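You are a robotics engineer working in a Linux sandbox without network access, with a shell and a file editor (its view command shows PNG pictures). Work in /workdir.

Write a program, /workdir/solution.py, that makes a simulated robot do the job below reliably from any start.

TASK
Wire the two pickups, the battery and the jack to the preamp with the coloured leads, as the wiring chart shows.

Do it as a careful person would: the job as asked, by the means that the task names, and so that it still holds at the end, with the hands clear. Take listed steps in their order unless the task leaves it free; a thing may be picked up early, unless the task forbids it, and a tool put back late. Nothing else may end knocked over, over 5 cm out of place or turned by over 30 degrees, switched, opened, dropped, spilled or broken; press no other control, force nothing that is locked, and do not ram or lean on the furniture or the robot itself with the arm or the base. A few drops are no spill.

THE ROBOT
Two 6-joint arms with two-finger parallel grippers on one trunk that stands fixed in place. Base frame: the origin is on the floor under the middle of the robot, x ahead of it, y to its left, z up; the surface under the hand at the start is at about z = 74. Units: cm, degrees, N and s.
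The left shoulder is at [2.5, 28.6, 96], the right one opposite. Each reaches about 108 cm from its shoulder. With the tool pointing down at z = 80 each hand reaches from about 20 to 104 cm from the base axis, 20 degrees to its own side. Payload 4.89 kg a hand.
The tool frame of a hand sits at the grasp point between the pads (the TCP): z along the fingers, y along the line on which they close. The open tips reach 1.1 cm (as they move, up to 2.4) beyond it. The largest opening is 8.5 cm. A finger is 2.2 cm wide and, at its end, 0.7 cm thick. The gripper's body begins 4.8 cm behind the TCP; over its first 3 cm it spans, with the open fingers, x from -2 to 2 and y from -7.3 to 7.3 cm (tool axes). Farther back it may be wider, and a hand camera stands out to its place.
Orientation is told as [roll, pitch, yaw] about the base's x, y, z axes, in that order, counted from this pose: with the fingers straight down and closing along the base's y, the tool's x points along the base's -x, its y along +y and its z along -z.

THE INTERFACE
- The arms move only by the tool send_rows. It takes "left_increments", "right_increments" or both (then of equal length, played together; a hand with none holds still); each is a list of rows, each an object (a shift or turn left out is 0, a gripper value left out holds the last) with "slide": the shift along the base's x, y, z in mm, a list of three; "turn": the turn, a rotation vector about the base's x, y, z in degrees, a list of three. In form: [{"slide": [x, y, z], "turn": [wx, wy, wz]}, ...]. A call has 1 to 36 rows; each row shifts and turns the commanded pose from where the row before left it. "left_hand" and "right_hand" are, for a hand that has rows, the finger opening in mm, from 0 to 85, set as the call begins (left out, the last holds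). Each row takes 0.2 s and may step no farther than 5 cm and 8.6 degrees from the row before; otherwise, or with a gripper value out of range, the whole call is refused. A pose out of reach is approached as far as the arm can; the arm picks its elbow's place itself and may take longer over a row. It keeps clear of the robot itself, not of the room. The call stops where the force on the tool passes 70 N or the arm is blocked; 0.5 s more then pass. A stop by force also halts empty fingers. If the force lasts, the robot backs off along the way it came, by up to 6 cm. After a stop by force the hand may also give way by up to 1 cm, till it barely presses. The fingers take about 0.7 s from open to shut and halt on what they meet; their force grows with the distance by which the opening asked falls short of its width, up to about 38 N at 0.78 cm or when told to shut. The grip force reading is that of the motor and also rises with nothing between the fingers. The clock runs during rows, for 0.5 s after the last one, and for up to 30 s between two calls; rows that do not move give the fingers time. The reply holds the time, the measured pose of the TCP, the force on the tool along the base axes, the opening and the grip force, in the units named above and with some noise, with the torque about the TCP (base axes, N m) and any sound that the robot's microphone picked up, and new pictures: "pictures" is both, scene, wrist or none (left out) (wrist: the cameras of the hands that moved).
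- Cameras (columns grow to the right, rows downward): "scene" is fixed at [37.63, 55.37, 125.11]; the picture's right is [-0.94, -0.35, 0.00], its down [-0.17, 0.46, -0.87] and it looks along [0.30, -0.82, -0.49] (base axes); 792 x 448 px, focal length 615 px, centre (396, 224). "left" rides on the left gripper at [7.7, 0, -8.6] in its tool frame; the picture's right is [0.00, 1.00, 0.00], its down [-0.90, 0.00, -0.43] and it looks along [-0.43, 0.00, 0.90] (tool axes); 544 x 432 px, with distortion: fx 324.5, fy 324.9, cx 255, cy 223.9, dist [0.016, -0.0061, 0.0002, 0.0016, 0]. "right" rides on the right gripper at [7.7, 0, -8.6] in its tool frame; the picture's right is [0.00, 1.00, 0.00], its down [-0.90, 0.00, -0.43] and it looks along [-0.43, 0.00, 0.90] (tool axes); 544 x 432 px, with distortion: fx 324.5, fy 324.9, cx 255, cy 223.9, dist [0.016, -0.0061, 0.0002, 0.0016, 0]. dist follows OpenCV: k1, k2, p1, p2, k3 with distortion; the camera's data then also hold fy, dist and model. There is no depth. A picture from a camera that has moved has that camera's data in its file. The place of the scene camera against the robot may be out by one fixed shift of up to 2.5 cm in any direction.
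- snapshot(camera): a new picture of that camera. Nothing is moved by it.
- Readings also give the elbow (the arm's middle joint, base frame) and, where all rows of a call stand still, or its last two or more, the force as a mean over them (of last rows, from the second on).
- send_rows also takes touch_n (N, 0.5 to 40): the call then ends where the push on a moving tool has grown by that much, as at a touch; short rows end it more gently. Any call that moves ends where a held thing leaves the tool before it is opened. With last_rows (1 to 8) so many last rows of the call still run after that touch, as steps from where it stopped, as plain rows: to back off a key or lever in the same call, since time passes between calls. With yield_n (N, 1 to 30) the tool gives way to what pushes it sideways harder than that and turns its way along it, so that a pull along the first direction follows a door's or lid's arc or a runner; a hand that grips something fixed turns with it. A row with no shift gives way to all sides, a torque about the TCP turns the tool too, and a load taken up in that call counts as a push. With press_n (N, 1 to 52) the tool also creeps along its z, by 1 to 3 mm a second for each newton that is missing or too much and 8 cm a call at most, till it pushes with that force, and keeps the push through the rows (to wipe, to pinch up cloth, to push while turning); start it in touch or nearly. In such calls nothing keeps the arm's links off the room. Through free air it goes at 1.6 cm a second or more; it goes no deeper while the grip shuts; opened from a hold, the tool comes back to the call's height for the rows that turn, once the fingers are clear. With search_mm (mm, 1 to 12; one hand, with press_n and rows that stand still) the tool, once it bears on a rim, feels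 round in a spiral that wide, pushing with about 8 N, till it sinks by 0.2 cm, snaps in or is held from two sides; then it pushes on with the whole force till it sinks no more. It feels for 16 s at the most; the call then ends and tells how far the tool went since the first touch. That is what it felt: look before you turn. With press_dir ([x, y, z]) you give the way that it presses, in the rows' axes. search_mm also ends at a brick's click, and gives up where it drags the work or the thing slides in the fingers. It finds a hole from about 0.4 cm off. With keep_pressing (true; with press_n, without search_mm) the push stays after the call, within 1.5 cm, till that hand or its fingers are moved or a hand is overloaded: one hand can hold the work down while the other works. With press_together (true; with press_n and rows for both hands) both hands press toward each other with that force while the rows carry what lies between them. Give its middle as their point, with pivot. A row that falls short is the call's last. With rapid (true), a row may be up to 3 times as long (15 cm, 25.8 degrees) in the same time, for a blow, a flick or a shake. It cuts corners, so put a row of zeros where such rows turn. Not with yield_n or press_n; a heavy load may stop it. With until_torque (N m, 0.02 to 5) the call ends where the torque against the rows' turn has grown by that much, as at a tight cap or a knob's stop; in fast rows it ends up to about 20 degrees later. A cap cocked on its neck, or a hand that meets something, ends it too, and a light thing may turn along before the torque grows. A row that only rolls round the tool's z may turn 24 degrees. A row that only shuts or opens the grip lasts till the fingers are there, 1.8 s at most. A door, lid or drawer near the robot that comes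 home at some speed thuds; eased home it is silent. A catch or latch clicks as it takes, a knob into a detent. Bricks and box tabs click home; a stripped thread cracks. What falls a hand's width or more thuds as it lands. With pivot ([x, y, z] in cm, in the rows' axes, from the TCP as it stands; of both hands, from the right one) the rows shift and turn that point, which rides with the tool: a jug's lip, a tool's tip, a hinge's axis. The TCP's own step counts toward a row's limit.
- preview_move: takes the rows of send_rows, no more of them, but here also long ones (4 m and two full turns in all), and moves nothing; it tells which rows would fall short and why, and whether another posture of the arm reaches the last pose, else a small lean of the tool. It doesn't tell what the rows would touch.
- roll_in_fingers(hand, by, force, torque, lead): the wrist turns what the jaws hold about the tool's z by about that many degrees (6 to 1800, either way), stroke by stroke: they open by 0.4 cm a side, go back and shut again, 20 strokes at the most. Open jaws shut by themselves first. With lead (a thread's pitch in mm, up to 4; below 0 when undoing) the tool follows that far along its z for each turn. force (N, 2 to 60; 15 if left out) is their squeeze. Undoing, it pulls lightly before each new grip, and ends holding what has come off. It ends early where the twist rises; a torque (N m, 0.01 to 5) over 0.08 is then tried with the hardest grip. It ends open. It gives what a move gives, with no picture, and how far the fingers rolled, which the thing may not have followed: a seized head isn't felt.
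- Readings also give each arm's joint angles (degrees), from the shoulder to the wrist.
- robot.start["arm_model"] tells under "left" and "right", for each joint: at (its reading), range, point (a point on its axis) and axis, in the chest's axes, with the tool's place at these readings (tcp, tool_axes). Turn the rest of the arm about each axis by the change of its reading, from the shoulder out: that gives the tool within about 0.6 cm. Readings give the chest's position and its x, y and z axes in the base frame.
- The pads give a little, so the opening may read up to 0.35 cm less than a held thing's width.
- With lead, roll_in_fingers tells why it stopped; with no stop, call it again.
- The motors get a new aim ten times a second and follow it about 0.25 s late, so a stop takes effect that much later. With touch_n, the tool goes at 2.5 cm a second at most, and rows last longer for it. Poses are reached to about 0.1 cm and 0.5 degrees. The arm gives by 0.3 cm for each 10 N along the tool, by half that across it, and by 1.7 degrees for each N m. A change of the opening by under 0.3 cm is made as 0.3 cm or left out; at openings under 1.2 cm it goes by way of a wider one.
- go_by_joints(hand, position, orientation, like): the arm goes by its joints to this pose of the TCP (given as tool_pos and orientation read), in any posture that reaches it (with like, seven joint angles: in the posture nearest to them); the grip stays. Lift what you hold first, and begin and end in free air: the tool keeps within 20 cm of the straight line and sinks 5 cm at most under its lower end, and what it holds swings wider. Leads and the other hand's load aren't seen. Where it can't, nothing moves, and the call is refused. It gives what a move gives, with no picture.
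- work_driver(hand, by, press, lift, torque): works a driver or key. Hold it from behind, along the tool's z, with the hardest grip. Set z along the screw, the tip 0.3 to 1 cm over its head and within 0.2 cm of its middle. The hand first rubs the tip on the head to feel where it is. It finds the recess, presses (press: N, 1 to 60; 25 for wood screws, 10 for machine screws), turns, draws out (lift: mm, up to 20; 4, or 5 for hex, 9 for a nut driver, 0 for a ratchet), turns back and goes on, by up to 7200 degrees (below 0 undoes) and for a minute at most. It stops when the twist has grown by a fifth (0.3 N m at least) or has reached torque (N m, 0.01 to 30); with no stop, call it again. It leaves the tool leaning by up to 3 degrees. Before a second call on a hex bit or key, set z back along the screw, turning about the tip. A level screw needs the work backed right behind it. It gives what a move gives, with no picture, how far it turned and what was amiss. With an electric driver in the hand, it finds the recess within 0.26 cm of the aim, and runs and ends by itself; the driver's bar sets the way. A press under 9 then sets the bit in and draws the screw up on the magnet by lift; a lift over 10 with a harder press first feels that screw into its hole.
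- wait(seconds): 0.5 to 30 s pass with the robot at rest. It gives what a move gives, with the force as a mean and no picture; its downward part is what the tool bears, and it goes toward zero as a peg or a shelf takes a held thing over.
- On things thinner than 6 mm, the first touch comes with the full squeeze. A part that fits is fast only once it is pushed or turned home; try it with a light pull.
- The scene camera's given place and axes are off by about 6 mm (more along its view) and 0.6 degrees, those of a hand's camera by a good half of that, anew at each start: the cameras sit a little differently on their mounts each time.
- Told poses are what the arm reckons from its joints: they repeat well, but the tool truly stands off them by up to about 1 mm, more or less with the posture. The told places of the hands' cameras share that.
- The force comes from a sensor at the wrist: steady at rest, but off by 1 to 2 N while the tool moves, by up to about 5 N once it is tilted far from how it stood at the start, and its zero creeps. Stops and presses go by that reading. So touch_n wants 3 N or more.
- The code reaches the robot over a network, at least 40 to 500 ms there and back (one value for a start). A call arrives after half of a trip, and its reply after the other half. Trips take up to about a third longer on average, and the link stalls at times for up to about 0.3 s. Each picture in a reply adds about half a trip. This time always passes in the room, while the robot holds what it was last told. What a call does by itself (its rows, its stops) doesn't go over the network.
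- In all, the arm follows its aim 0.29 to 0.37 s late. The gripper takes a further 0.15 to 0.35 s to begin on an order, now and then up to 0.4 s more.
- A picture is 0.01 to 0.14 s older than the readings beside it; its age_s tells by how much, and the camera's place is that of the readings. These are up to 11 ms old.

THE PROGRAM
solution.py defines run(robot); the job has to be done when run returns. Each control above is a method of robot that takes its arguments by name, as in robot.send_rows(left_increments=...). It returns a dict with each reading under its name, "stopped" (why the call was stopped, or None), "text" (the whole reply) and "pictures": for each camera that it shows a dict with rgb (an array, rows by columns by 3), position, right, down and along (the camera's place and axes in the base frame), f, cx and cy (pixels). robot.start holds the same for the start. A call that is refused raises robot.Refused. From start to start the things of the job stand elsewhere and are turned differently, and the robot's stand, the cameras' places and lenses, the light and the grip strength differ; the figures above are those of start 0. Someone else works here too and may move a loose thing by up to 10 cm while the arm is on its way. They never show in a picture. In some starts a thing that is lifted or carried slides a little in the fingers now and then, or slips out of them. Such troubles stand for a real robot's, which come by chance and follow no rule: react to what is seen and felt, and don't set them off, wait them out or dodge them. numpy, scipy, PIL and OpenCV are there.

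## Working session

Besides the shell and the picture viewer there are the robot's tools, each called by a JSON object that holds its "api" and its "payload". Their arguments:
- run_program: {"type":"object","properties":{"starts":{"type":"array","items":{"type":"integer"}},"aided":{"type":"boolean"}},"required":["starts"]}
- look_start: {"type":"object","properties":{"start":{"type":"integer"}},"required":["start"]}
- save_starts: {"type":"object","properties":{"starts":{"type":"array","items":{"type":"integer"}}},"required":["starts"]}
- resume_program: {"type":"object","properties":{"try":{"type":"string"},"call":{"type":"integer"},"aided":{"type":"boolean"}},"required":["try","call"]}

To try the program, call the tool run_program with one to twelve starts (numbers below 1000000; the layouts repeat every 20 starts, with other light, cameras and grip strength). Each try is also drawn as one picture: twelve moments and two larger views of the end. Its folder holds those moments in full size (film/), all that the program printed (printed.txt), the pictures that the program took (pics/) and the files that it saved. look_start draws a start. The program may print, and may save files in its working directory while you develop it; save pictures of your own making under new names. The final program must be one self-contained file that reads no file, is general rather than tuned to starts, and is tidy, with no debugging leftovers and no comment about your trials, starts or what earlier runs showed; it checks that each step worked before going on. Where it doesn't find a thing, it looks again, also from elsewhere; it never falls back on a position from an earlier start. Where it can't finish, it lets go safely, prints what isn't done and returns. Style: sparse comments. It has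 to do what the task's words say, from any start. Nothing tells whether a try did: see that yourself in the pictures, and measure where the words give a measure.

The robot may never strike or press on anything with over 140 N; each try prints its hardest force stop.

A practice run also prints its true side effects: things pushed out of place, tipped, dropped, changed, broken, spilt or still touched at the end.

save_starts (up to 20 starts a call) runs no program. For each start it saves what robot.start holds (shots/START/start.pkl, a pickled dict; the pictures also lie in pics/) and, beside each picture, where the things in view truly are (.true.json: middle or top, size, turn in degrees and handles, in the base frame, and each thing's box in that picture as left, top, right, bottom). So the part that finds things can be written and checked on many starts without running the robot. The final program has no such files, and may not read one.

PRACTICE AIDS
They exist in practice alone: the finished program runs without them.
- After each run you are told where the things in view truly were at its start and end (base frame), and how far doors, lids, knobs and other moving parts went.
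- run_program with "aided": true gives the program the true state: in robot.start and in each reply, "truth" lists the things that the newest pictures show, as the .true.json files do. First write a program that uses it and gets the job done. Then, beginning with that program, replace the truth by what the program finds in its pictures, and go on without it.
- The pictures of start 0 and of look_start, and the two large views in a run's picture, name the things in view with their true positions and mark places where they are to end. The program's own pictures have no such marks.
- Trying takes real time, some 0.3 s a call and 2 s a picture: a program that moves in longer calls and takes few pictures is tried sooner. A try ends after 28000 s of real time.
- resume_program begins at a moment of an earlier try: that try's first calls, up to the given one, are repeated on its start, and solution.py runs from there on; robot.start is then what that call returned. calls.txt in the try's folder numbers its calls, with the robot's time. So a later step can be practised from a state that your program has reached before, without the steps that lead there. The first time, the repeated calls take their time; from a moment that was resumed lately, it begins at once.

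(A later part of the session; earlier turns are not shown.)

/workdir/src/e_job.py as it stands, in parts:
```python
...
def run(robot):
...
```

View /workdir/runs/027_start101/film.png

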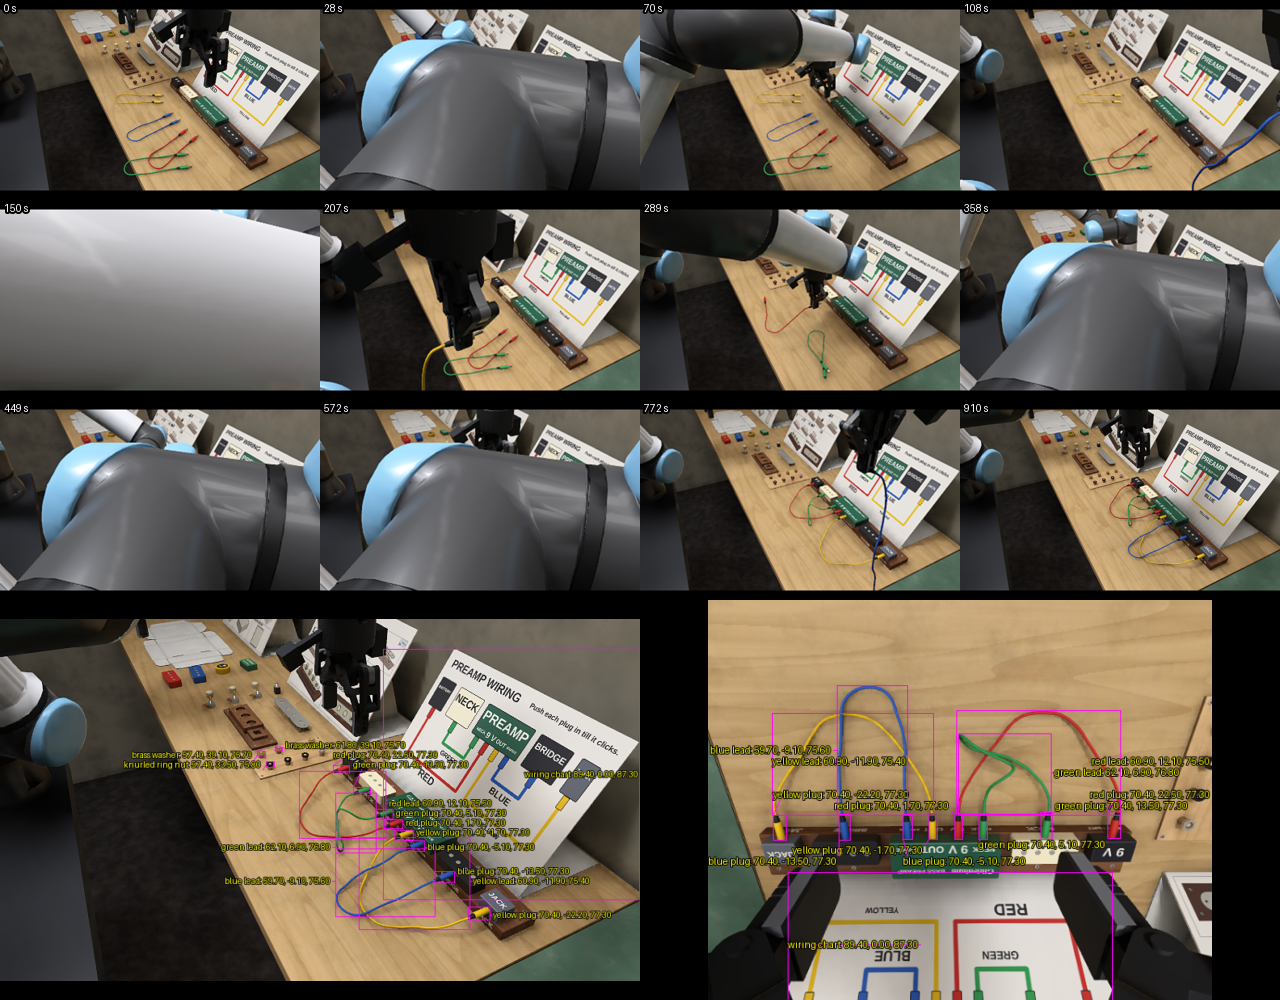

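```bash
cd /workdir && cp solution.py tmp/solution_027.py; ls runs/027_start101; grep -il "thud\|pop" runs/027_*/calls.txt runs/027_*/printed.txt; head -5 runs/027_start101/calls.txt; cat runs/027_start101/printed.txt
```

```text
calls.txt
film
film.png
pics
printed.txt
solution.py
1 2.9 s send_rows
2 5.0 s send_rows
3 7.7 s send_rows
4 10.2 s send_rows
5 13.4 s send_rows
All four leads are connected.
```

{"api": "run_program", "payload": {"starts": [108,109,110,111,112,113]}}

```text
start 108: the program ran to its end; ended at 871 s after 286 calls; force stops 0; side effects: none; picture: runs/028_start108/film.png
truly, at the start (base frame, cm): green lead middle [60.5, -12.3, 74.2]; green plug middle [71.7, -12.6, 74.5], turned -104.0 degrees; green plug middle [70.6, -17.3, 74.5], turned -104.0 degrees; red lead middle [61.1, 0.3, 74.4]; red plug middle [72.1, -1.6, 74.5], turned -108.0 degrees; red plug middle [70.7, -5.1, 74.5], turned -108.0 degrees; yellow lead middle [60.7, 19.8, 74.2]; yellow plug middle [71.3, 16.4, 74.5], turned -120.0 degrees; yellow plug middle [68.9, 12.3, 74.5], turned -120.0 degrees; blue lead middle [64.1, 5.1, 74.2]; blue plug middle [74.9, 7.6, 74.5], turned -88.0 degrees; blue plug middle [75.1, 2.9, 74.5], turned -94.0 degrees; knurled ring nut middle [67.4, 33.5, 75.8], turned 90.0 degrees; knurled ring nut middle [71.8, 33.5, 75.8], turned 90.0 degrees; brass washer middle [67.4, 39.1, 75.7], turned 90.0 degrees; knurled ring nut middle [76.2, 33.5, 75.8], turned 90.0 degrees
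truly, at the end (base frame, cm): green lead middle [69.8, 9.8, 75.5]; green plug middle [80.4, 13.5, 77.3], turned -90.0 degrees; green plug middle [80.4, 5.1, 77.3], turned -90.0 degrees; red lead middle [70.9, 12.2, 75.4]; red plug middle [80.4, 22.5, 77.3], turned -90.0 degrees; red plug middle [80.4, 1.7, 77.3], turned -90.0 degrees; yellow lead middle [71.0, -11.9, 75.3]; yellow plug middle [80.4, -1.7, 77.3], turned -90.0 degrees; yellow plug middle [80.4, -22.2, 77.3], turned -90.0 degrees; blue lead middle [69.7, -9.1, 75.6]; blue plug middle [80.4, -5.1, 77.3], turned -90.0 degrees; blue plug middle [80.4, -13.5, 77.3], turned -90.0 degrees; wiring chart middle [99.0, 0.0, 87.3], turned -91.0 degrees; brass washer middle [67.4, 39.1, 75.7], turned 90.0 degrees; knurled ring nut middle [67.4, 33.5, 75.8], turned 90.0 degrees; knurled ring nut middle [71.8, 33.5, 75.8], turned 90.0 degrees
All four leads are connected.

start 109: the program ran to its end; ended at 825 s after 277 calls; force stops 0; side effects: none; picture: runs/028_start109/film.png
truly, at the start (base frame, cm): green lead middle [55.2, -20.4, 74.2]; green plug middle [65.4, -15.9, 74.5], turned -79.0 degrees; green plug middle [66.4, -20.6, 74.5], turned -79.0 degrees; red lead middle [55.1, -4.8, 74.2]; red plug middle [63.7, 2.3, 74.5], turned -63.0 degrees; red plug middle [65.9, -1.9, 74.5], turned -63.0 degrees; yellow lead middle [49.1, 21.3, 74.2]; yellow plug middle [58.8, 26.8, 74.5], turned -73.0 degrees; yellow plug middle [60.2, 22.2, 74.5], turned -73.0 degrees; blue lead middle [53.8, 12.6, 74.2]; blue plug middle [65.0, 13.9, 74.5], turned -95.0 degrees; blue plug middle [64.5, 9.2, 74.5], turned -95.0 degrees; knurled ring nut middle [57.4, 38.5, 75.8], turned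 90.0 degrees; knurled ring nut middle [61.8, 38.5, 75.8], turned 90.0 degrees; knurled ring nut middle [66.2, 38.5, 75.8], turned 90.0 degrees; brass washer middle [57.4, 44.1, 75.7], turned 90.0 degrees
truly, at the end (base frame, cm): green lead middle [59.8, 14.8, 75.5]; green plug middle [70.4, 18.5, 77.3], turned -90.0 degrees; green plug middle [70.4, 10.1, 77.3], turned -90.0 degrees; red lead middle [60.9, 17.2, 75.4]; red plug middle [70.4, 27.5, 77.3], turned -90.0 degrees; red plug middle [70.4, 6.7, 77.3], turned -90.0 degrees; yellow lead middle [60.8, -6.6, 75.7]; yellow plug middle [70.4, 3.3, 77.3], turned -90.0 degrees; yellow plug middle [70.4, -17.2, 77.3], turned -90.0 degrees; blue lead middle [59.9, -5.2, 75.3]; blue plug middle [70.4, -0.1, 77.3], turned -90.0 degrees; blue plug middle [70.4, -8.5, 77.3], turned -90.0 degrees; knurled ring nut middle [57.4, 38.5, 75.8], turned 90.0 degrees; wiring chart middle [89.4, 5.0, 87.3], turned -90.0 degrees; knurled ring nut middle [61.8, 38.5, 75.8], turned 90.0 degrees; brass washer middle [66.2, 44.1, 75.7], turned 90.0 degrees
All four leads are connected.

start 110: the program ran to its end; ended at 1090 s after 326 calls; force stops 0; side effects: none; picture: runs/028_start110/film.png
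truly, at the start (base frame, cm): green lead middle [68.4, -19.8, 74.2]; green plug middle [79.0, -16.3, 74.5], turned -84.0 degrees; green plug middle [79.5, -21.1, 74.5], turned -84.0 degrees; red lead middle [66.8, -10.9, 74.2]; red plug middle [76.0, -4.4, 74.5], turned -67.0 degrees; red plug middle [77.8, -8.9, 74.5], turned -67.0 degrees; yellow lead middle [69.5, 21.1, 74.2]; yellow plug middle [80.1, 24.6, 74.5], turned -84.0 degrees; yellow plug middle [80.6, 19.8, 74.5], turned -84.0 degrees; blue lead middle [70.6, 4.4, 74.2]; blue plug middle [80.5, 9.5, 74.5], turned -75.0 degrees; blue plug middle [81.8, 4.9, 74.5], turned -75.0 degrees; knurled ring nut middle [72.4, 33.5, 75.8], turned 90.0 degrees; brass washer middle [72.4, 39.1, 75.7], turned 90.0 degrees; knurled ring nut middle [76.8, 33.5, 75.8], turned 90.0 degrees; brass washer middle [76.8, 39.1, 75.7], turned 90.0 degrees
truly, at the end (base frame, cm): green lead middle [74.8, 9.9, 75.5]; green plug middle [85.4, 13.5, 77.3], turned -90.0 degrees; green plug middle [85.4, 5.1, 77.3], turned -89.0 degrees; red lead middle [75.9, 12.2, 75.4]; red plug middle [85.4, 22.5, 77.3], turned -90.0 degrees; red plug middle [85.4, 1.7, 77.3], turned -90.0 degrees; yellow lead middle [75.9, -11.6, 75.5]; yellow plug middle [85.4, -1.7, 77.3], turned -90.0 degrees; yellow plug middle [85.4, -22.2, 77.3], turned -90.0 degrees; blue lead middle [74.8, -8.9, 75.5]; blue plug middle [85.4, -5.1, 77.3], turned -90.0 degrees; blue plug middle [85.4, -13.5, 77.3], turned -89.0 degrees; wiring chart middle [104.2, -1.3, 87.3], turned -93.0 degrees; knurled ring nut middle [72.4, 33.5, 75.8], turned 90.0 degrees; knurled ring nut middle [76.8, 33.5, 75.8], turned 90.0 degrees; knurled ring nut middle [81.2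, 33.5, 75.8], turned 90.0 degrees
All four leads are connected.

start 111: the program ran to its end; ended at 910 s after 286 calls; force stops 0; side effects: none; picture: runs/028_start111/film.png
truly, at the start (base frame, cm): green lead middle [56.4, -18.6, 74.2]; green plug middle [67.5, -19.4, 74.5], turned -107.0 degrees; green plug middle [66.2, -24.0, 74.5], turned -107.0 degrees; red lead middle [53.3, -4.7, 74.2]; red plug middle [63.7, -4.8, 74.5], turned -103.0 degrees; red plug middle [64.0, -9.9, 74.5], turned -112.0 degrees; yellow lead middle [57.1, 18.8, 74.2]; yellow plug middle [68.2, 17.2, 74.5], turned -111.0 degrees; yellow plug middle [66.5, 12.7, 74.5], turned -111.0 degrees; blue lead middle [55.9, 3.3, 74.2]; blue plug middle [66.6, 7.3, 74.5], turned -80.0 degrees; blue plug middle [66.8, 2.7, 74.5], turned -83.0 degrees; knurled ring nut middle [62.4, 28.5, 75.8], turned 90.0 degrees; knurled ring nut middle [66.8, 28.5, 75.8], turned 90.0 degrees; brass washer middle [62.4, 34.1, 75.7], turned 90.0 degrees; knurled ring nut middle [71.2, 28.5, 75.8], turned 90.0 degrees
truly, at the end (base frame, cm): green lead middle [64.8, 4.9, 75.5]; green plug middle [75.4, 8.5, 77.3], turned -90.0 degrees; green plug middle [75.4, 0.1, 77.3], turned -90.0 degrees; red lead middle [65.9, 7.1, 75.4]; red plug middle [75.4, 17.5, 77.3], turned -90.0 degrees; red plug middle [75.4, -3.3, 77.3], turned -90.0 degrees; yellow lead middle [65.9, -16.8, 75.4]; yellow plug middle [75.4, -6.7, 77.3], turned -90.0 degrees; yellow plug middle [75.4, -27.2, 77.3], turned -90.0 degrees; blue lead middle [64.7, -13.9, 75.6]; blue plug middle [75.4, -10.1, 77.3], turned -90.0 degrees; blue plug middle [75.4, -18.5, 77.3], turned -90.0 degrees; wiring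 chart middle [93.7, -2.9, 87.3], turned -91.0 degrees; control pot middle [65.8, 66.2, 75.6], turned -102.0 degrees; knurled ring nut middle [62.4, 28.5, 75.8], turned 90.0 degrees; knurled ring nut middle [66.8, 28.5, 75.8], turned 90.0 degrees
All four leads are connected.

start 112: the program ran to its end; ended at 1048 s after 324 calls; force stops 0; side effects: none; picture: runs/028_start112/film.png
truly, at the start (base frame, cm): green lead middle [63.6, -32.4, 74.2]; green plug middle [72.9, -26.1, 74.5], turned -68.0 degrees; green plug middle [74.7, -30.5, 74.5], turned -68.0 degrees; red lead middle [66.2, -12.9, 74.4]; red plug middle [77.2, -11.8, 74.5], turned -97.0 degrees; red plug middle [76.7, -16.6, 74.5], turned -97.0 degrees; yellow lead middle [60.2, 11.1, 74.2]; yellow plug middle [70.8, 7.7, 74.5], turned -120.0 degrees; yellow plug middle [68.4, 3.5, 74.5], turned -120.0 degrees; blue lead middle [57.9, -14.2, 74.2]; blue plug middle [68.6, -10.9, 74.5], turned -85.0 degrees; blue plug middle [69.0, -15.6, 74.5], turned -85.0 degrees; knurled ring nut middle [67.4, 23.5, 75.8], turned 90.0 degrees; knurled ring nut middle [71.8, 23.5, 75.8], turned 90.0 degrees; brass washer middle [67.4, 29.1, 75.7], turned 90.0 degrees; knurled ring nut middle [76.2, 23.5, 75.8], turned 90.0 degrees
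truly, at the end (base frame, cm): green lead middle [69.8, -0.1, 75.5]; green plug middle [80.4, 3.5, 77.3], turned -90.0 degrees; green plug middle [80.4, -4.8, 77.3], turned -91.0 degrees; red lead middle [71.0, 2.1, 75.3]; red plug middle [80.4, 12.5, 77.3], turned -90.0 degrees; red plug middle [80.4, -8.3, 77.3], turned -90.0 degrees; yellow lead middle [70.9, -22.0, 75.4]; yellow plug middle [80.4, -11.7, 77.3], turned -90.0 degrees; yellow plug middle [80.4, -32.2, 77.3], turned -90.0 degrees; blue lead middle [69.8, -20.0, 75.5]; blue plug middle [80.4, -15.1, 77.3], turned -90.0 degrees; blue plug middle [80.4, -23.5, 77.3], turned -90.0 degrees; wiring chart middle [98.8, -4.9, 87.3], turned -90.0 degrees; knurled ring nut middle [67.4, 23.5, 75.8], turned 90.0 degrees; knurled ring nut middle [71.8, 23.5, 75.8], turned 90.0 degrees; knurled ring nut middle [76.2, 23.5, 75.8], turned 90.0 degrees
All four leads are connected.

start 113: the program ran to its end; ended at 851 s after 288 calls; force stops 0; side effects: none; picture: runs/028_start113/film.png
truly, at the start (base frame, cm): green lead middle [60.1, -9.7, 74.2]; green plug middle [70.6, -12.6, 74.5], turned -117.0 degrees; green plug middle [69.2, -16.4, 74.5], turned -115.0 degrees; red lead middle [62.5, 1.2, 74.5]; red plug middle [73.3, 0.5, 74.5], turned 95.0 degrees; red plug middle [70.9, -4.3, 74.5], turned 43.0 degrees; yellow lead middle [61.6, 22.0, 74.2]; yellow plug middle [72.8, 22.8, 74.5], turned -98.0 degrees; yellow plug middle [72.1, 18.1, 74.5], turned -98.0 degrees; blue lead middle [64.7, 5.1, 74.2]; blue plug middle [75.4, 8.5, 74.5], turned -85.0 degrees; blue plug middle [75.9, 3.7, 74.5], turned -85.0 degrees; knurled ring nut middle [67.4, 38.5, 75.8], turned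 90.0 degrees; knurled ring nut middle [71.8, 38.5, 75.8], turned 90.0 degrees; brass washer middle [67.4, 44.1, 75.7], turned 90.0 degrees; knurled ring nut middle [76.2, 38.5, 75.8], turned 90.0 degrees
truly, at the end (base frame, cm): green lead middle [69.8, 14.9, 75.5]; green plug middle [80.4, 18.5, 77.3], turned -90.0 degrees; green plug middle [80.4, 10.1, 77.3], turned -90.0 degrees; red lead middle [71.0, 17.0, 76.0]; red plug middle [80.4, 6.7, 77.3], turned 90.0 degrees; red plug middle [80.4, 27.5, 77.3], turned 90.0 degrees; yellow lead middle [71.0, -6.9, 75.3]; yellow plug middle [80.4, 3.3, 77.3], turned -90.0 degrees; yellow plug middle [80.4, -17.2, 77.3], turned -90.0 degrees; blue lead middle [69.7, -4.2, 75.5]; blue plug middle [80.4, -0.1, 77.3], turned -90.0 degrees; blue plug middle [80.4, -8.5, 77.3], turned -90.0 degrees; wiring chart middle [98.8, 5.5, 87.3], turned -90.0 degrees; knurled ring nut middle [71.8, 38.5, 75.8], turned 90.0 degrees; knurled ring nut middle [76.2, 38.5, 75.8], turned 90.0 degrees
All four leads are connected.
```

{"api": "run_program", "payload": {"starts": [114,115,116,117,118,119]}}

```text
start 114: the program ran to its end; ended at 901 s after 290 calls; force stops 0; side effects: none; picture: runs/029_start114/film.png
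truly, at the start (base frame, cm): green lead middle [65.0, -26.4, 74.2]; green plug middle [73.6, -19.2, 74.5], turned -62.0 degrees; green plug middle [75.8, -23.5, 74.5], turned -62.0 degrees; red lead middle [61.3, -15.0, 74.2]; red plug middle [70.8, -9.2, 74.5], turned -71.0 degrees; red plug middle [72.4, -13.7, 74.5], turned -71.0 degrees; yellow lead middle [62.8, 15.8, 74.2]; yellow plug middle [74.0, 15.1, 74.5], turned -106.0 degrees; yellow plug middle [72.7, 10.5, 74.5], turned -106.0 degrees; blue lead middle [60.6, 1.9, 74.2]; blue plug middle [71.6, -0.5, 74.5], turned -115.0 degrees; blue plug middle [69.5, -4.9, 74.5], turned -115.0 degrees; knurled ring nut middle [67.4, 28.5, 75.8], turned 90.0 degrees; brass washer middle [67.4, 34.1, 75.7], turned 90.0 degrees; knurled ring nut middle [71.8, 28.5, 75.8], turned 90.0 degrees; brass washer middle [71.8, 34.1, 75.7], turned 90.0 degrees
truly, at the end (base frame, cm): green lead middle [69.8, 4.8, 75.5]; green plug middle [80.4, 8.5, 77.3], turned -90.0 degrees; green plug middle [80.4, 0.1, 77.2], turned -89.0 degrees; red lead middle [70.9, 7.2, 75.4]; red plug middle [80.4, 17.5, 77.3], turned -90.0 degrees; red plug middle [80.4, -3.3, 77.3], turned -90.0 degrees; yellow lead middle [70.9, -17.0, 75.4]; yellow plug middle [80.4, -6.7, 77.3], turned -90.0 degrees; yellow plug middle [80.4, -27.2, 77.3], turned -90.0 degrees; blue lead middle [69.8, -15.1, 75.5]; blue plug middle [80.4, -10.1, 77.3], turned -90.0 degrees; blue plug middle [80.4, -18.5, 77.3], turned -90.0 degrees; wiring chart middle [98.4, -7.8, 87.3], turned -90.0 degrees; knurled ring nut middle [67.4, 28.5, 75.8], turned 90.0 degrees; knurled ring nut middle [71.8, 28.5, 75.8], turned 90.0 degrees; knurled ring nut middle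 [76.2, 28.5, 75.8], turned 90.0 degrees
All four leads are connected.

start 115: the program ran to its end; ended at 964 s after 283 calls; force stops 0; side effects: none; picture: runs/029_start115/film.png
truly, at the start (base frame, cm): green lead middle [53.6, -18.3, 74.2]; green plug middle [64.7, -17.1, 74.5], turned -96.0 degrees; green plug middle [64.2, -21.8, 74.5], turned -96.0 degrees; red lead middle [53.7, -11.7, 74.3]; red plug middle [63.6, -6.5, 74.5], turned -70.0 degrees; red plug middle [64.7, -10.6, 74.5], turned -74.0 degrees; yellow lead middle [56.0, 13.2, 74.4]; yellow plug middle [65.3, 17.3, 74.5], turned 120.0 degrees; yellow plug middle [66.9, 12.6, 74.5], turned 84.0 degrees; blue lead middle [60.0, 4.3, 74.2]; blue plug middle [71.1, 6.4, 74.5], turned -88.0 degrees; blue plug middle [70.9, 1.7, 74.5], turned -92.0 degrees; knurled ring nut middle [62.4, 28.5, 75.8], turned 90.0 degrees; knurled ring nut middle [66.8, 28.5, 75.8], turned 90.0 degrees; knurled ring nut middle [71.2, 28.5, 75.8], turned 90.0 degrees; brass washer middle [62.4, 34.1, 75.7], turned 90.0 degrees
truly, at the end (base frame, cm): green lead middle [64.8, 4.8, 75.5]; green plug middle [75.4, 8.5, 77.3], turned -90.0 degrees; green plug middle [75.4, 0.1, 77.3], turned -90.0 degrees; red lead middle [65.9, 7.0, 75.4]; red plug middle [75.4, 17.5, 77.3], turned -90.0 degrees; red plug middle [75.4, -3.3, 77.3], turned -90.0 degrees; yellow lead middle [66.6, -16.8, 76.3]; yellow plug middle [75.4, -6.7, 77.3], turned 91.0 degrees; yellow plug middle [75.4, -27.2, 77.3], turned 92.0 degrees; blue lead middle [65.6, -17.5, 75.4]; blue plug middle [75.4, -10.1, 77.3], turned -90.0 degrees; blue plug middle [75.4, -18.5, 77.3], turned -90.0 degrees; wiring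 chart middle [93.6, -1.3, 87.3], turned -91.0 degrees; knurled ring nut middle [66.8, 28.5, 75.8], turned 90.0 degrees; knurled ring nut middle [71.2, 28.5, 75.8], turned 90.0 degrees
All four leads are connected.

start 116: the program ran to its end; ended at 845 s after 284 calls; force stops 0; side effects: none; picture: runs/029_start116/film.png
truly, at the start (base frame, cm): green lead middle [53.0, -12.2, 74.2]; green plug middle [64.1, -10.8, 74.5], turned -95.0 degrees; green plug middle [63.6, -15.6, 74.5], turned -95.0 degrees; red lead middle [51.6, -4.9, 74.2]; red plug middle [61.8, -0.4, 74.5], turned -79.0 degrees; red plug middle [62.7, -5.1, 74.5], turned -79.0 degrees; yellow lead middle [46.3, 12.0, 74.2]; yellow plug middle [56.5, 16.5, 74.5], turned -78.0 degrees; yellow plug middle [57.4, 11.8, 74.5], turned -78.0 degrees; blue lead middle [55.7, 8.9, 74.3]; blue plug middle [65.7, 13.2, 74.5], turned -76.0 degrees; blue plug middle [66.9, 8.6, 74.5], turned -76.0 degrees; knurled ring nut middle [57.4, 38.5, 75.8], turned 90.0 degrees; knurled ring nut middle [61.8, 38.5, 75.8], turned 90.0 degrees; brass washer middle [57.4, 44.1, 75.7], turned 90.0 degrees; knurled ring nut middle [66.2, 38.5, 75.8], turned 90.0 degrees
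truly, at the end (base frame, cm): green lead middle [59.8, 14.8, 75.5]; green plug middle [70.4, 18.5, 77.3], turned -90.0 degrees; green plug middle [70.4, 10.1, 77.3], turned -90.0 degrees; red lead middle [60.9, 17.1, 75.4]; red plug middle [70.4, 27.5, 77.3], turned -90.0 degrees; red plug middle [70.4, 6.7, 77.3], turned -90.0 degrees; yellow lead middle [60.8, -6.8, 75.7]; yellow plug middle [70.4, 3.3, 77.3], turned -90.0 degrees; yellow plug middle [70.4, -17.2, 77.3], turned -90.0 degrees; blue lead middle [59.9, -4.3, 75.3]; blue plug middle [70.4, -0.1, 77.3], turned -90.0 degrees; blue plug middle [70.4, -8.5, 77.3], turned -90.0 degrees; wiring chart middle [90.0, 6.7, 87.3], turned -91.0 degrees; knurled ring nut middle [61.8, 38.5, 75.8], turned 90.0 degrees; knurled ring nut middle [66.2, 38.5, 75.8], turned 90.0 degrees; brass washer middle [70.6, 44.1, 75.7], turned 90.0 degrees
All four leads are connected.

start 117: the program ran to its end; ended at 884 s after 287 calls; force stops 0; side effects: none; picture: runs/029_start117/film.png
truly, at the start (base frame, cm): green lead middle [56.1, -22.4, 74.2]; green plug middle [67.0, -19.9, 74.5], turned -90.0 degrees; green plug middle [67.0, -24.7, 74.5], turned -90.0 degrees; red lead middle [58.1, -9.0, 74.2]; red plug middle [69.1, -11.1, 74.5], turned -113.0 degrees; red plug middle [67.2, -15.6, 74.5], turned -113.0 degrees; yellow lead middle [56.2, 15.2, 74.2]; yellow plug middle [67.0, 18.1, 74.5], turned -88.0 degrees; yellow plug middle [67.2, 13.3, 74.5], turned -88.0 degrees; blue lead middle [54.5, -0.1, 74.2]; blue plug middle [65.4, 2.6, 74.5], turned -88.0 degrees; blue plug middle [65.5, -2.2, 74.5], turned -88.0 degrees; knurled ring nut middle [62.4, 28.5, 75.8], turned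 90.0 degrees; knurled ring nut middle [66.8, 28.5, 75.8], turned 90.0 degrees; brass washer middle [62.4, 34.1, 75.7], turned 90.0 degrees; brass washer middle [66.8, 34.1, 75.7], turned 90.0 degrees
truly, at the end (base frame, cm): green lead middle [64.8, 4.8, 75.5]; green plug middle [75.4, 8.5, 77.3], turned -90.0 degrees; green plug middle [75.4, 0.1, 77.3], turned -90.0 degrees; red lead middle [65.9, 7.1, 75.4]; red plug middle [75.4, 17.5, 77.3], turned -90.0 degrees; red plug middle [75.4, -3.3, 77.3], turned -90.0 degrees; yellow lead middle [65.9, -16.7, 75.4]; yellow plug middle [75.4, -6.7, 77.3], turned -90.0 degrees; yellow plug middle [75.4, -27.2, 77.3], turned -90.0 degrees; blue lead middle [64.8, -13.9, 75.5]; blue plug middle [75.4, -10.1, 77.3], turned -90.0 degrees; blue plug middle [75.4, -18.5, 77.3], turned -90.0 degrees; wiring chart middle [95.0, -7.7, 87.3], turned -90.0 degrees; control pot middle [65.9, 66.1, 75.6], turned -102.0 degrees; knurled ring nut middle [62.4, 28.5, 75.8], turned 90.0 degrees; knurled ring nut middle [66.8, 28.5, 75.8], turned 90.0 degrees
All four leads are connected.

start 118: the program ran to its end; ended at 845 s after 285 calls; force stops 0; side effects: none; picture: runs/029_start118/film.png
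truly, at the start (base frame, cm): green lead middle [57.8, -3.7, 74.4]; green plug middle [69.0, -4.9, 74.5], turned -105.0 degrees; green plug middle [67.5, -9.4, 74.5], turned -108.0 degrees; red lead middle [58.4, 2.4, 74.2]; red plug middle [68.0, 8.1, 74.5], turned -72.0 degrees; red plug middle [69.5, 3.6, 74.5], turned -75.0 degrees; yellow lead middle [51.8, 26.3, 74.2]; yellow plug middle [62.9, 27.7, 74.5], turned -95.0 degrees; yellow plug middle [62.5, 23.0, 74.5], turned -95.0 degrees; blue lead middle [55.9, 17.5, 74.2]; blue plug middle [67.1, 17.1, 74.5], turned -104.0 degrees; blue plug middle [65.9, 12.5, 74.5], turned -104.0 degrees; knurled ring nut middle [62.4, 43.5, 75.8], turned 90.0 degrees; knurled ring nut middle [66.8, 43.5, 75.8], turned 90.0 degrees; brass washer middle [62.4, 49.1, 75.7], turned 90.0 degrees; knurled ring nut middle [71.2, 43.5, 75.8], turned 90.0 degrees
truly, at the end (base frame, cm): green lead middle [64.8, 19.8, 75.5]; green plug middle [75.4, 23.5, 77.3], turned -90.0 degrees; green plug middle [75.4, 15.1, 77.3], turned -90.0 degrees; red lead middle [65.9, 22.2, 75.4]; red plug middle [75.4, 32.5, 77.3], turned -90.0 degrees; red plug middle [75.4, 11.7, 77.3], turned -90.0 degrees; yellow lead middle [65.9, -2.0, 75.4]; yellow plug middle [75.4, 8.3, 77.3], turned -90.0 degrees; yellow plug middle [75.4, -12.2, 77.3], turned -90.0 degrees; blue lead middle [64.8, -0.1, 75.5]; blue plug middle [75.4, 4.9, 77.3], turned -90.0 degrees; blue plug middle [75.4, -3.5, 77.3], turned -90.0 degrees; wiring chart middle [93.6, 7.2, 87.3], turned -89.0 degrees; knurled ring nut middle [66.8, 43.5, 75.8], turned 90.0 degrees; knurled ring nut middle [71.2, 43.5, 75.8], turned 90.0 degrees
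All four leads are connected.

start 119: the program ran to its end; ended at 1137 s after 416 calls; force stops 0; side effects: none; picture: runs/029_start119/film.png
truly, at the start (base frame, cm): green lead middle [50.1, -15.2, 74.2]; green plug middle [60.6, -11.3, 74.5], turned -82.0 degrees; green plug middle [61.2, -16.0, 74.5], turned -82.0 degrees; red lead middle [57.3, -9.4, 74.2]; red plug middle [66.0, -5.5, 74.5], turned -54.0 degrees; red plug middle [68.8, -9.3, 74.5], turned -54.0 degrees; yellow lead middle [51.2, 10.4, 74.2]; yellow plug middle [62.4, 13.1, 74.5], turned -91.0 degrees; yellow plug middle [61.8, 6.9, 74.5], turned -93.0 degrees; blue lead middle [57.4, 9.5, 74.4]; blue plug middle [69.8, 10.3, 74.5], turned -93.0 degrees; blue plug middle [66.6, 5.4, 74.5], turned -94.0 degrees; knurled ring nut middle [62.4, 33.5, 75.8], turned 90.0 degrees; knurled ring nut middle [66.8, 33.5, 75.8], turned 90.0 degrees; brass washer middle [62.4, 39.1, 75.7], turned 90.0 degrees; brass washer middle [66.8, 39.1, 75.7], turned 90.0 degrees
truly, at the end (base frame, cm): green lead middle [64.8, 9.7, 75.5]; green plug middle [75.4, 13.5, 77.3], turned -90.0 degrees; green plug middle [75.4, 5.1, 77.3], turned -90.0 degrees; red lead middle [67.0, 14.7, 76.0]; red plug middle [75.4, 22.5, 77.3], turned -89.0 degrees; red plug middle [75.4, 1.7, 77.3], turned -90.0 degrees; yellow lead middle [65.9, -12.0, 75.4]; yellow plug middle [75.4, -1.7, 77.3], turned -90.0 degrees; yellow plug middle [75.4, -22.2, 77.3], turned -90.0 degrees; blue lead middle [64.8, -9.9, 75.5]; blue plug middle [75.4, -5.1, 77.3], turned -91.0 degrees; blue plug middle [75.4, -13.5, 77.3], turned -90.0 degrees; wiring chart middle [94.2, 0.4, 87.3], turned -88.0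 degrees; brass washer middle [62.4, 39.1, 75.7], turned 90.0 degrees; knurled ring nut middle [62.4, 33.5, 75.8], turned 90.0 degrees; knurled ring nut middle [66.8, 33.5, 75.8], turned 90.0 degrees
All four leads are connected.
```

```bash
cd /workdir; cmp solution.py runs/029_start119/solution.py && echo same file; for r in runs/02[789]_*; do echo $r $(ls $r/pics/*.png | wc -l) $(wc -l < $r/calls.txt); done; ls runs/029_start119/film runs/029_start119/pics | head -40; cat dev/mont.py
```

```text
same file
runs/027_start100 100 298
runs/027_start101 100 300
runs/027_start102 92 286
runs/027_start103 92 283
runs/027_start104 101 303
runs/027_start105 98 299
runs/027_start106 102 308
runs/027_start107 94 282
runs/028_start108 94 286
runs/028_start109 92 277
runs/028_start110 106 326
runs/028_start111 94 286
runs/028_start112 111 324
runs/028_start113 94 288
runs/029_start114 92 290
runs/029_start115 92 283
runs/029_start116 94 284
runs/029_start117 94 287
runs/029_start118 92 285
runs/029_start119 150 416
runs/029_start119/film:
00_0s.png
01_40s.png
02_91s.png
03_117s.png
04_177s.png
05_262s.png
06_375s.png
07_526s.png
08_726s.png
09_852s.png
10_1002s.png
11_1137s.png

runs/029_start119/pics:
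000_left.json
000_left.png
000_right.json
000_right.png
000_scene.json
000_scene.png
002_right.json
002_right.png
003_right.json
003_right.png
005_right.json
005_right.png
006_right.json
006_right.png
008_right.json
008_right.png
009_right.json
009_right.png
012_left.json
012_left.png
013_left.json
013_left.png
015_left.json
015_left.png
016_left.json
import sys, cv2, numpy as np
out,cols,scale=sys.argv[1],int(sys.argv[2]),float(sys.argv[3])
ims=[]
for f in sys.argv[4:]:
    i=cv2.imread(f); i=cv2.resize(i,None,fx=scale,fy=scale,interpolation=cv2.INTER_CUBIC if scale>1 else cv2.INTER_AREA)
    cv2.putText(i,f.split('/')[-1][:-4],(4,14),0,0.5,(255,0,255),1); ims.append(i)
H=max(i.shape[0] for i in ims);W=max(i.shape[1] for i in ims)
ims=[np.pad(i,((0,H-i.shape[0]),(0,W-i.shape[1]),(0,0))) for i in ims]
while len(ims)%cols: ims.append(np.zeros_like(ims[0]))
cv2.imwrite(out,np.vstack([np.hstack(ims[k:k+cols]) for k in range(0,len(ims),cols)]))
```

View /workdir/runs/029_start119/film.png

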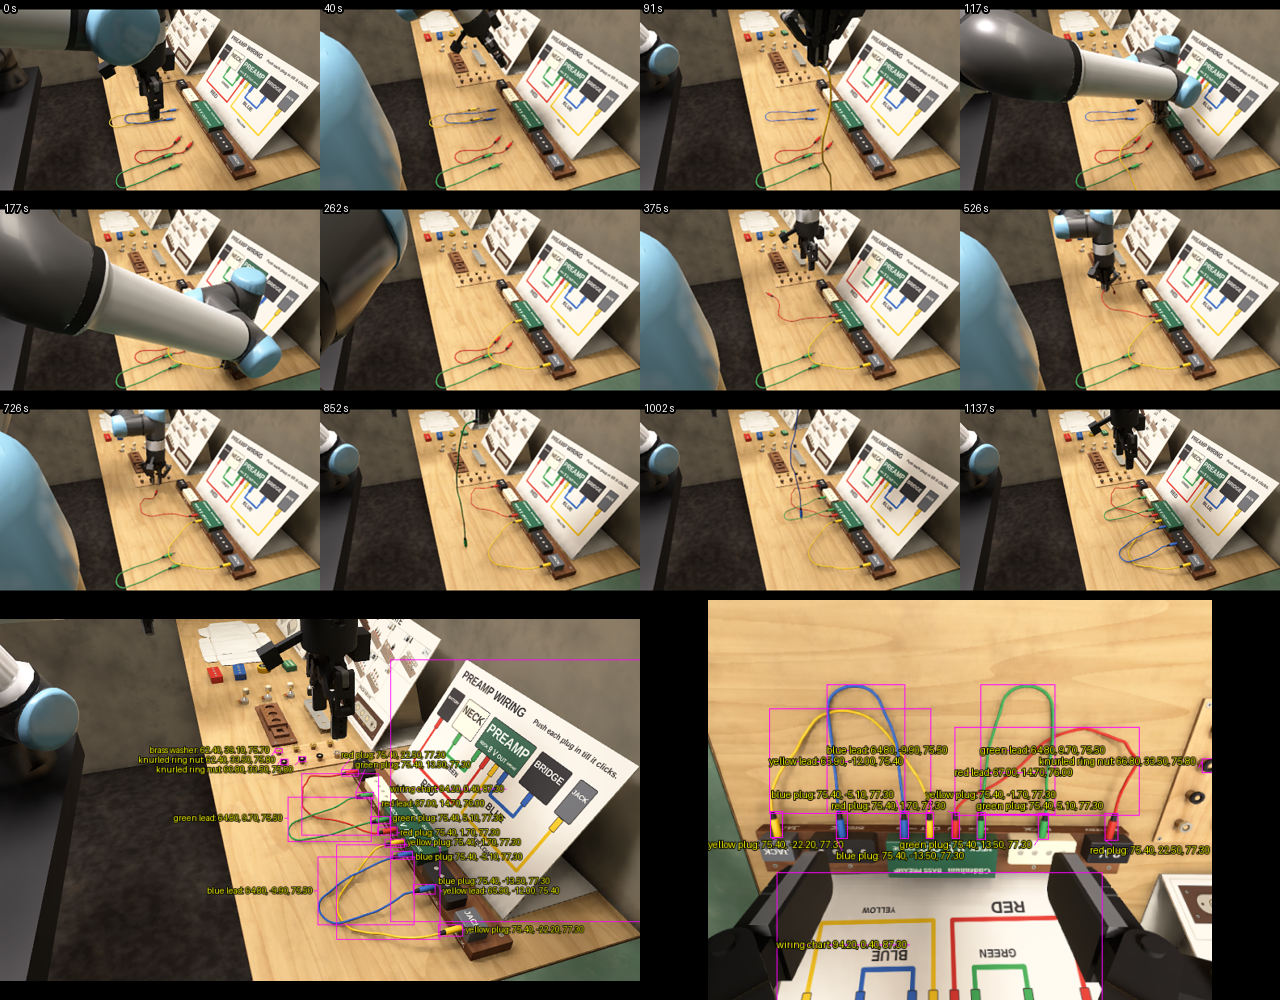

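View /workdir/runs/029_start115/film.png

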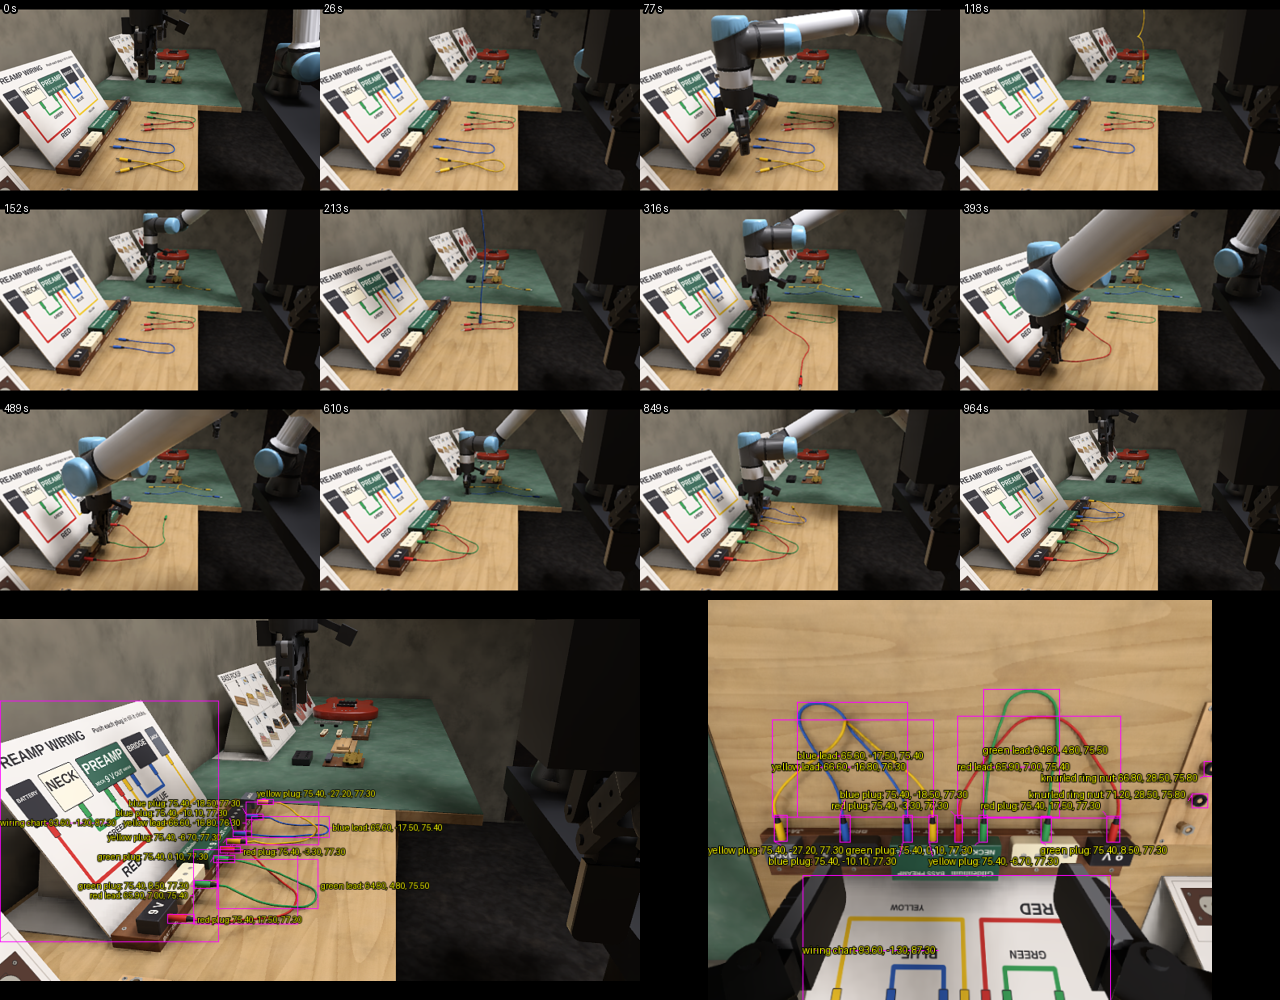

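View /workdir/runs/028_start113/film.png

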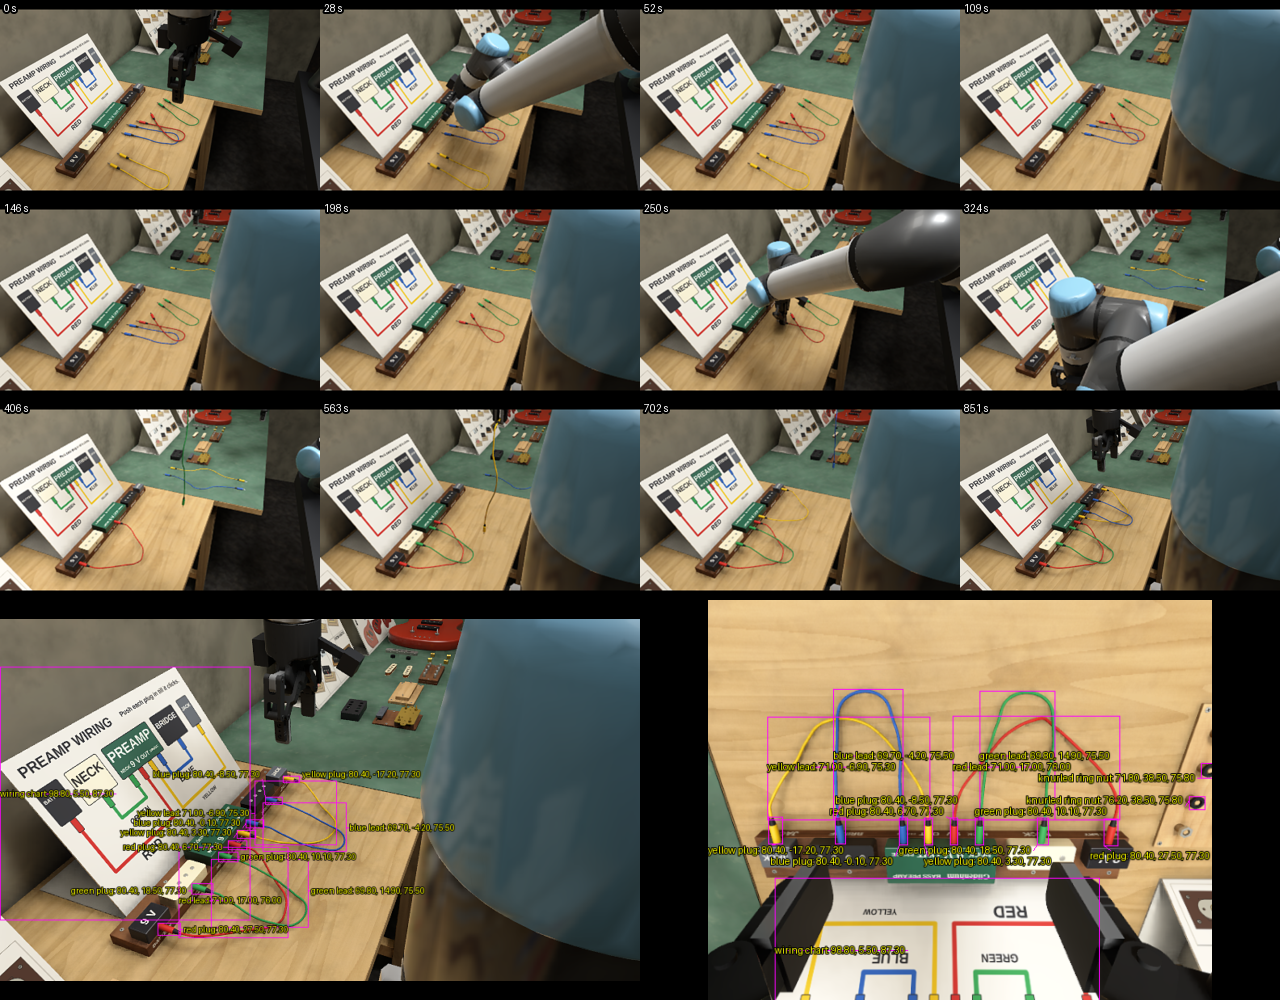

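```bash
cd /workdir && r=runs/029_start119; awk '$2>340 && $2<800 {print $1}' $r/calls.txt | sed -n '1p;$p'; ls $r/pics/*.png | xargs -n1 basename | sed 's/.png//' | tr '\n' ' '; python3 - <<'EOF'
import glob, os, subprocess
r = "/workdir/runs/029_start119"
t = {int(l.split()[0]): float(l.split()[1]) for l in open(r + "/calls.txt")}
fs = [f for f in sorted(glob.glob(r + "/pics/*.png")) if 360 < t.get(int(os.path.basename(f)[:3]), 0) < 790]
print(len(fs))
subprocess.run(["python3", "dev/mont.py", "tmp/m1.png", "6", "0.5", *fs[:36]])
subprocess.run(["python3", "dev/mont.py", "tmp/m2.png", "6", "0.5", *fs[36:]])
EOF
```

```text
106
295
000_left 000_right 000_scene 002_right 003_right 005_right 006_right 008_right 009_right 012_left 013_left 015_left 016_left 018_left 019_left 020_left 022_left 023_left 026_right 027_right 034_right 044_right 061_right 062_right 063_right 065_right 071_right 074_right 090_right 092_right 093_right 094_right 096_right 097_right 103_right 119_right 120_right 123_left 124_left 130_left 138_left 153_left 154_left 155_left 156_left 157_left 159_left 160_left 172_left 173_left 174_left 175_left 176_left 178_left 179_left 192_left 193_left 194_left 195_left 196_left 197_left 199_left 211_left 212_left 213_left 214_left 215_left 216_left 217_left 230_left 231_left 232_left 233_left 234_left 235_left 237_left 249_left 251_left 252_left 253_left 254_left 255_left 256_left 269_left 270_left 271_left 272_left 273_left 274_left 275_left 283_left 284_left 285_left 286_left 287_left 288_left 289_left 302_left 303_left 304_left 305_left 306_left 307_left 308_left 314_left 316_left 328_left 330_left 332_right 333_right 334_right 335_right 336_right 337_right 349_right 350_right 351_right 352_right 357_right 364_right 376_right 377_right 378_right 380_right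 385_right 387_right 401_right 402_right 403_right 404_right 405_right 406_right 411_right 419_right 432_right 433_right 434_right 435_right 441_right 443_right 457_right 458_right 459_right 460_right 462_right 463_right 464_right 465_right 466_right 468_left 62
```

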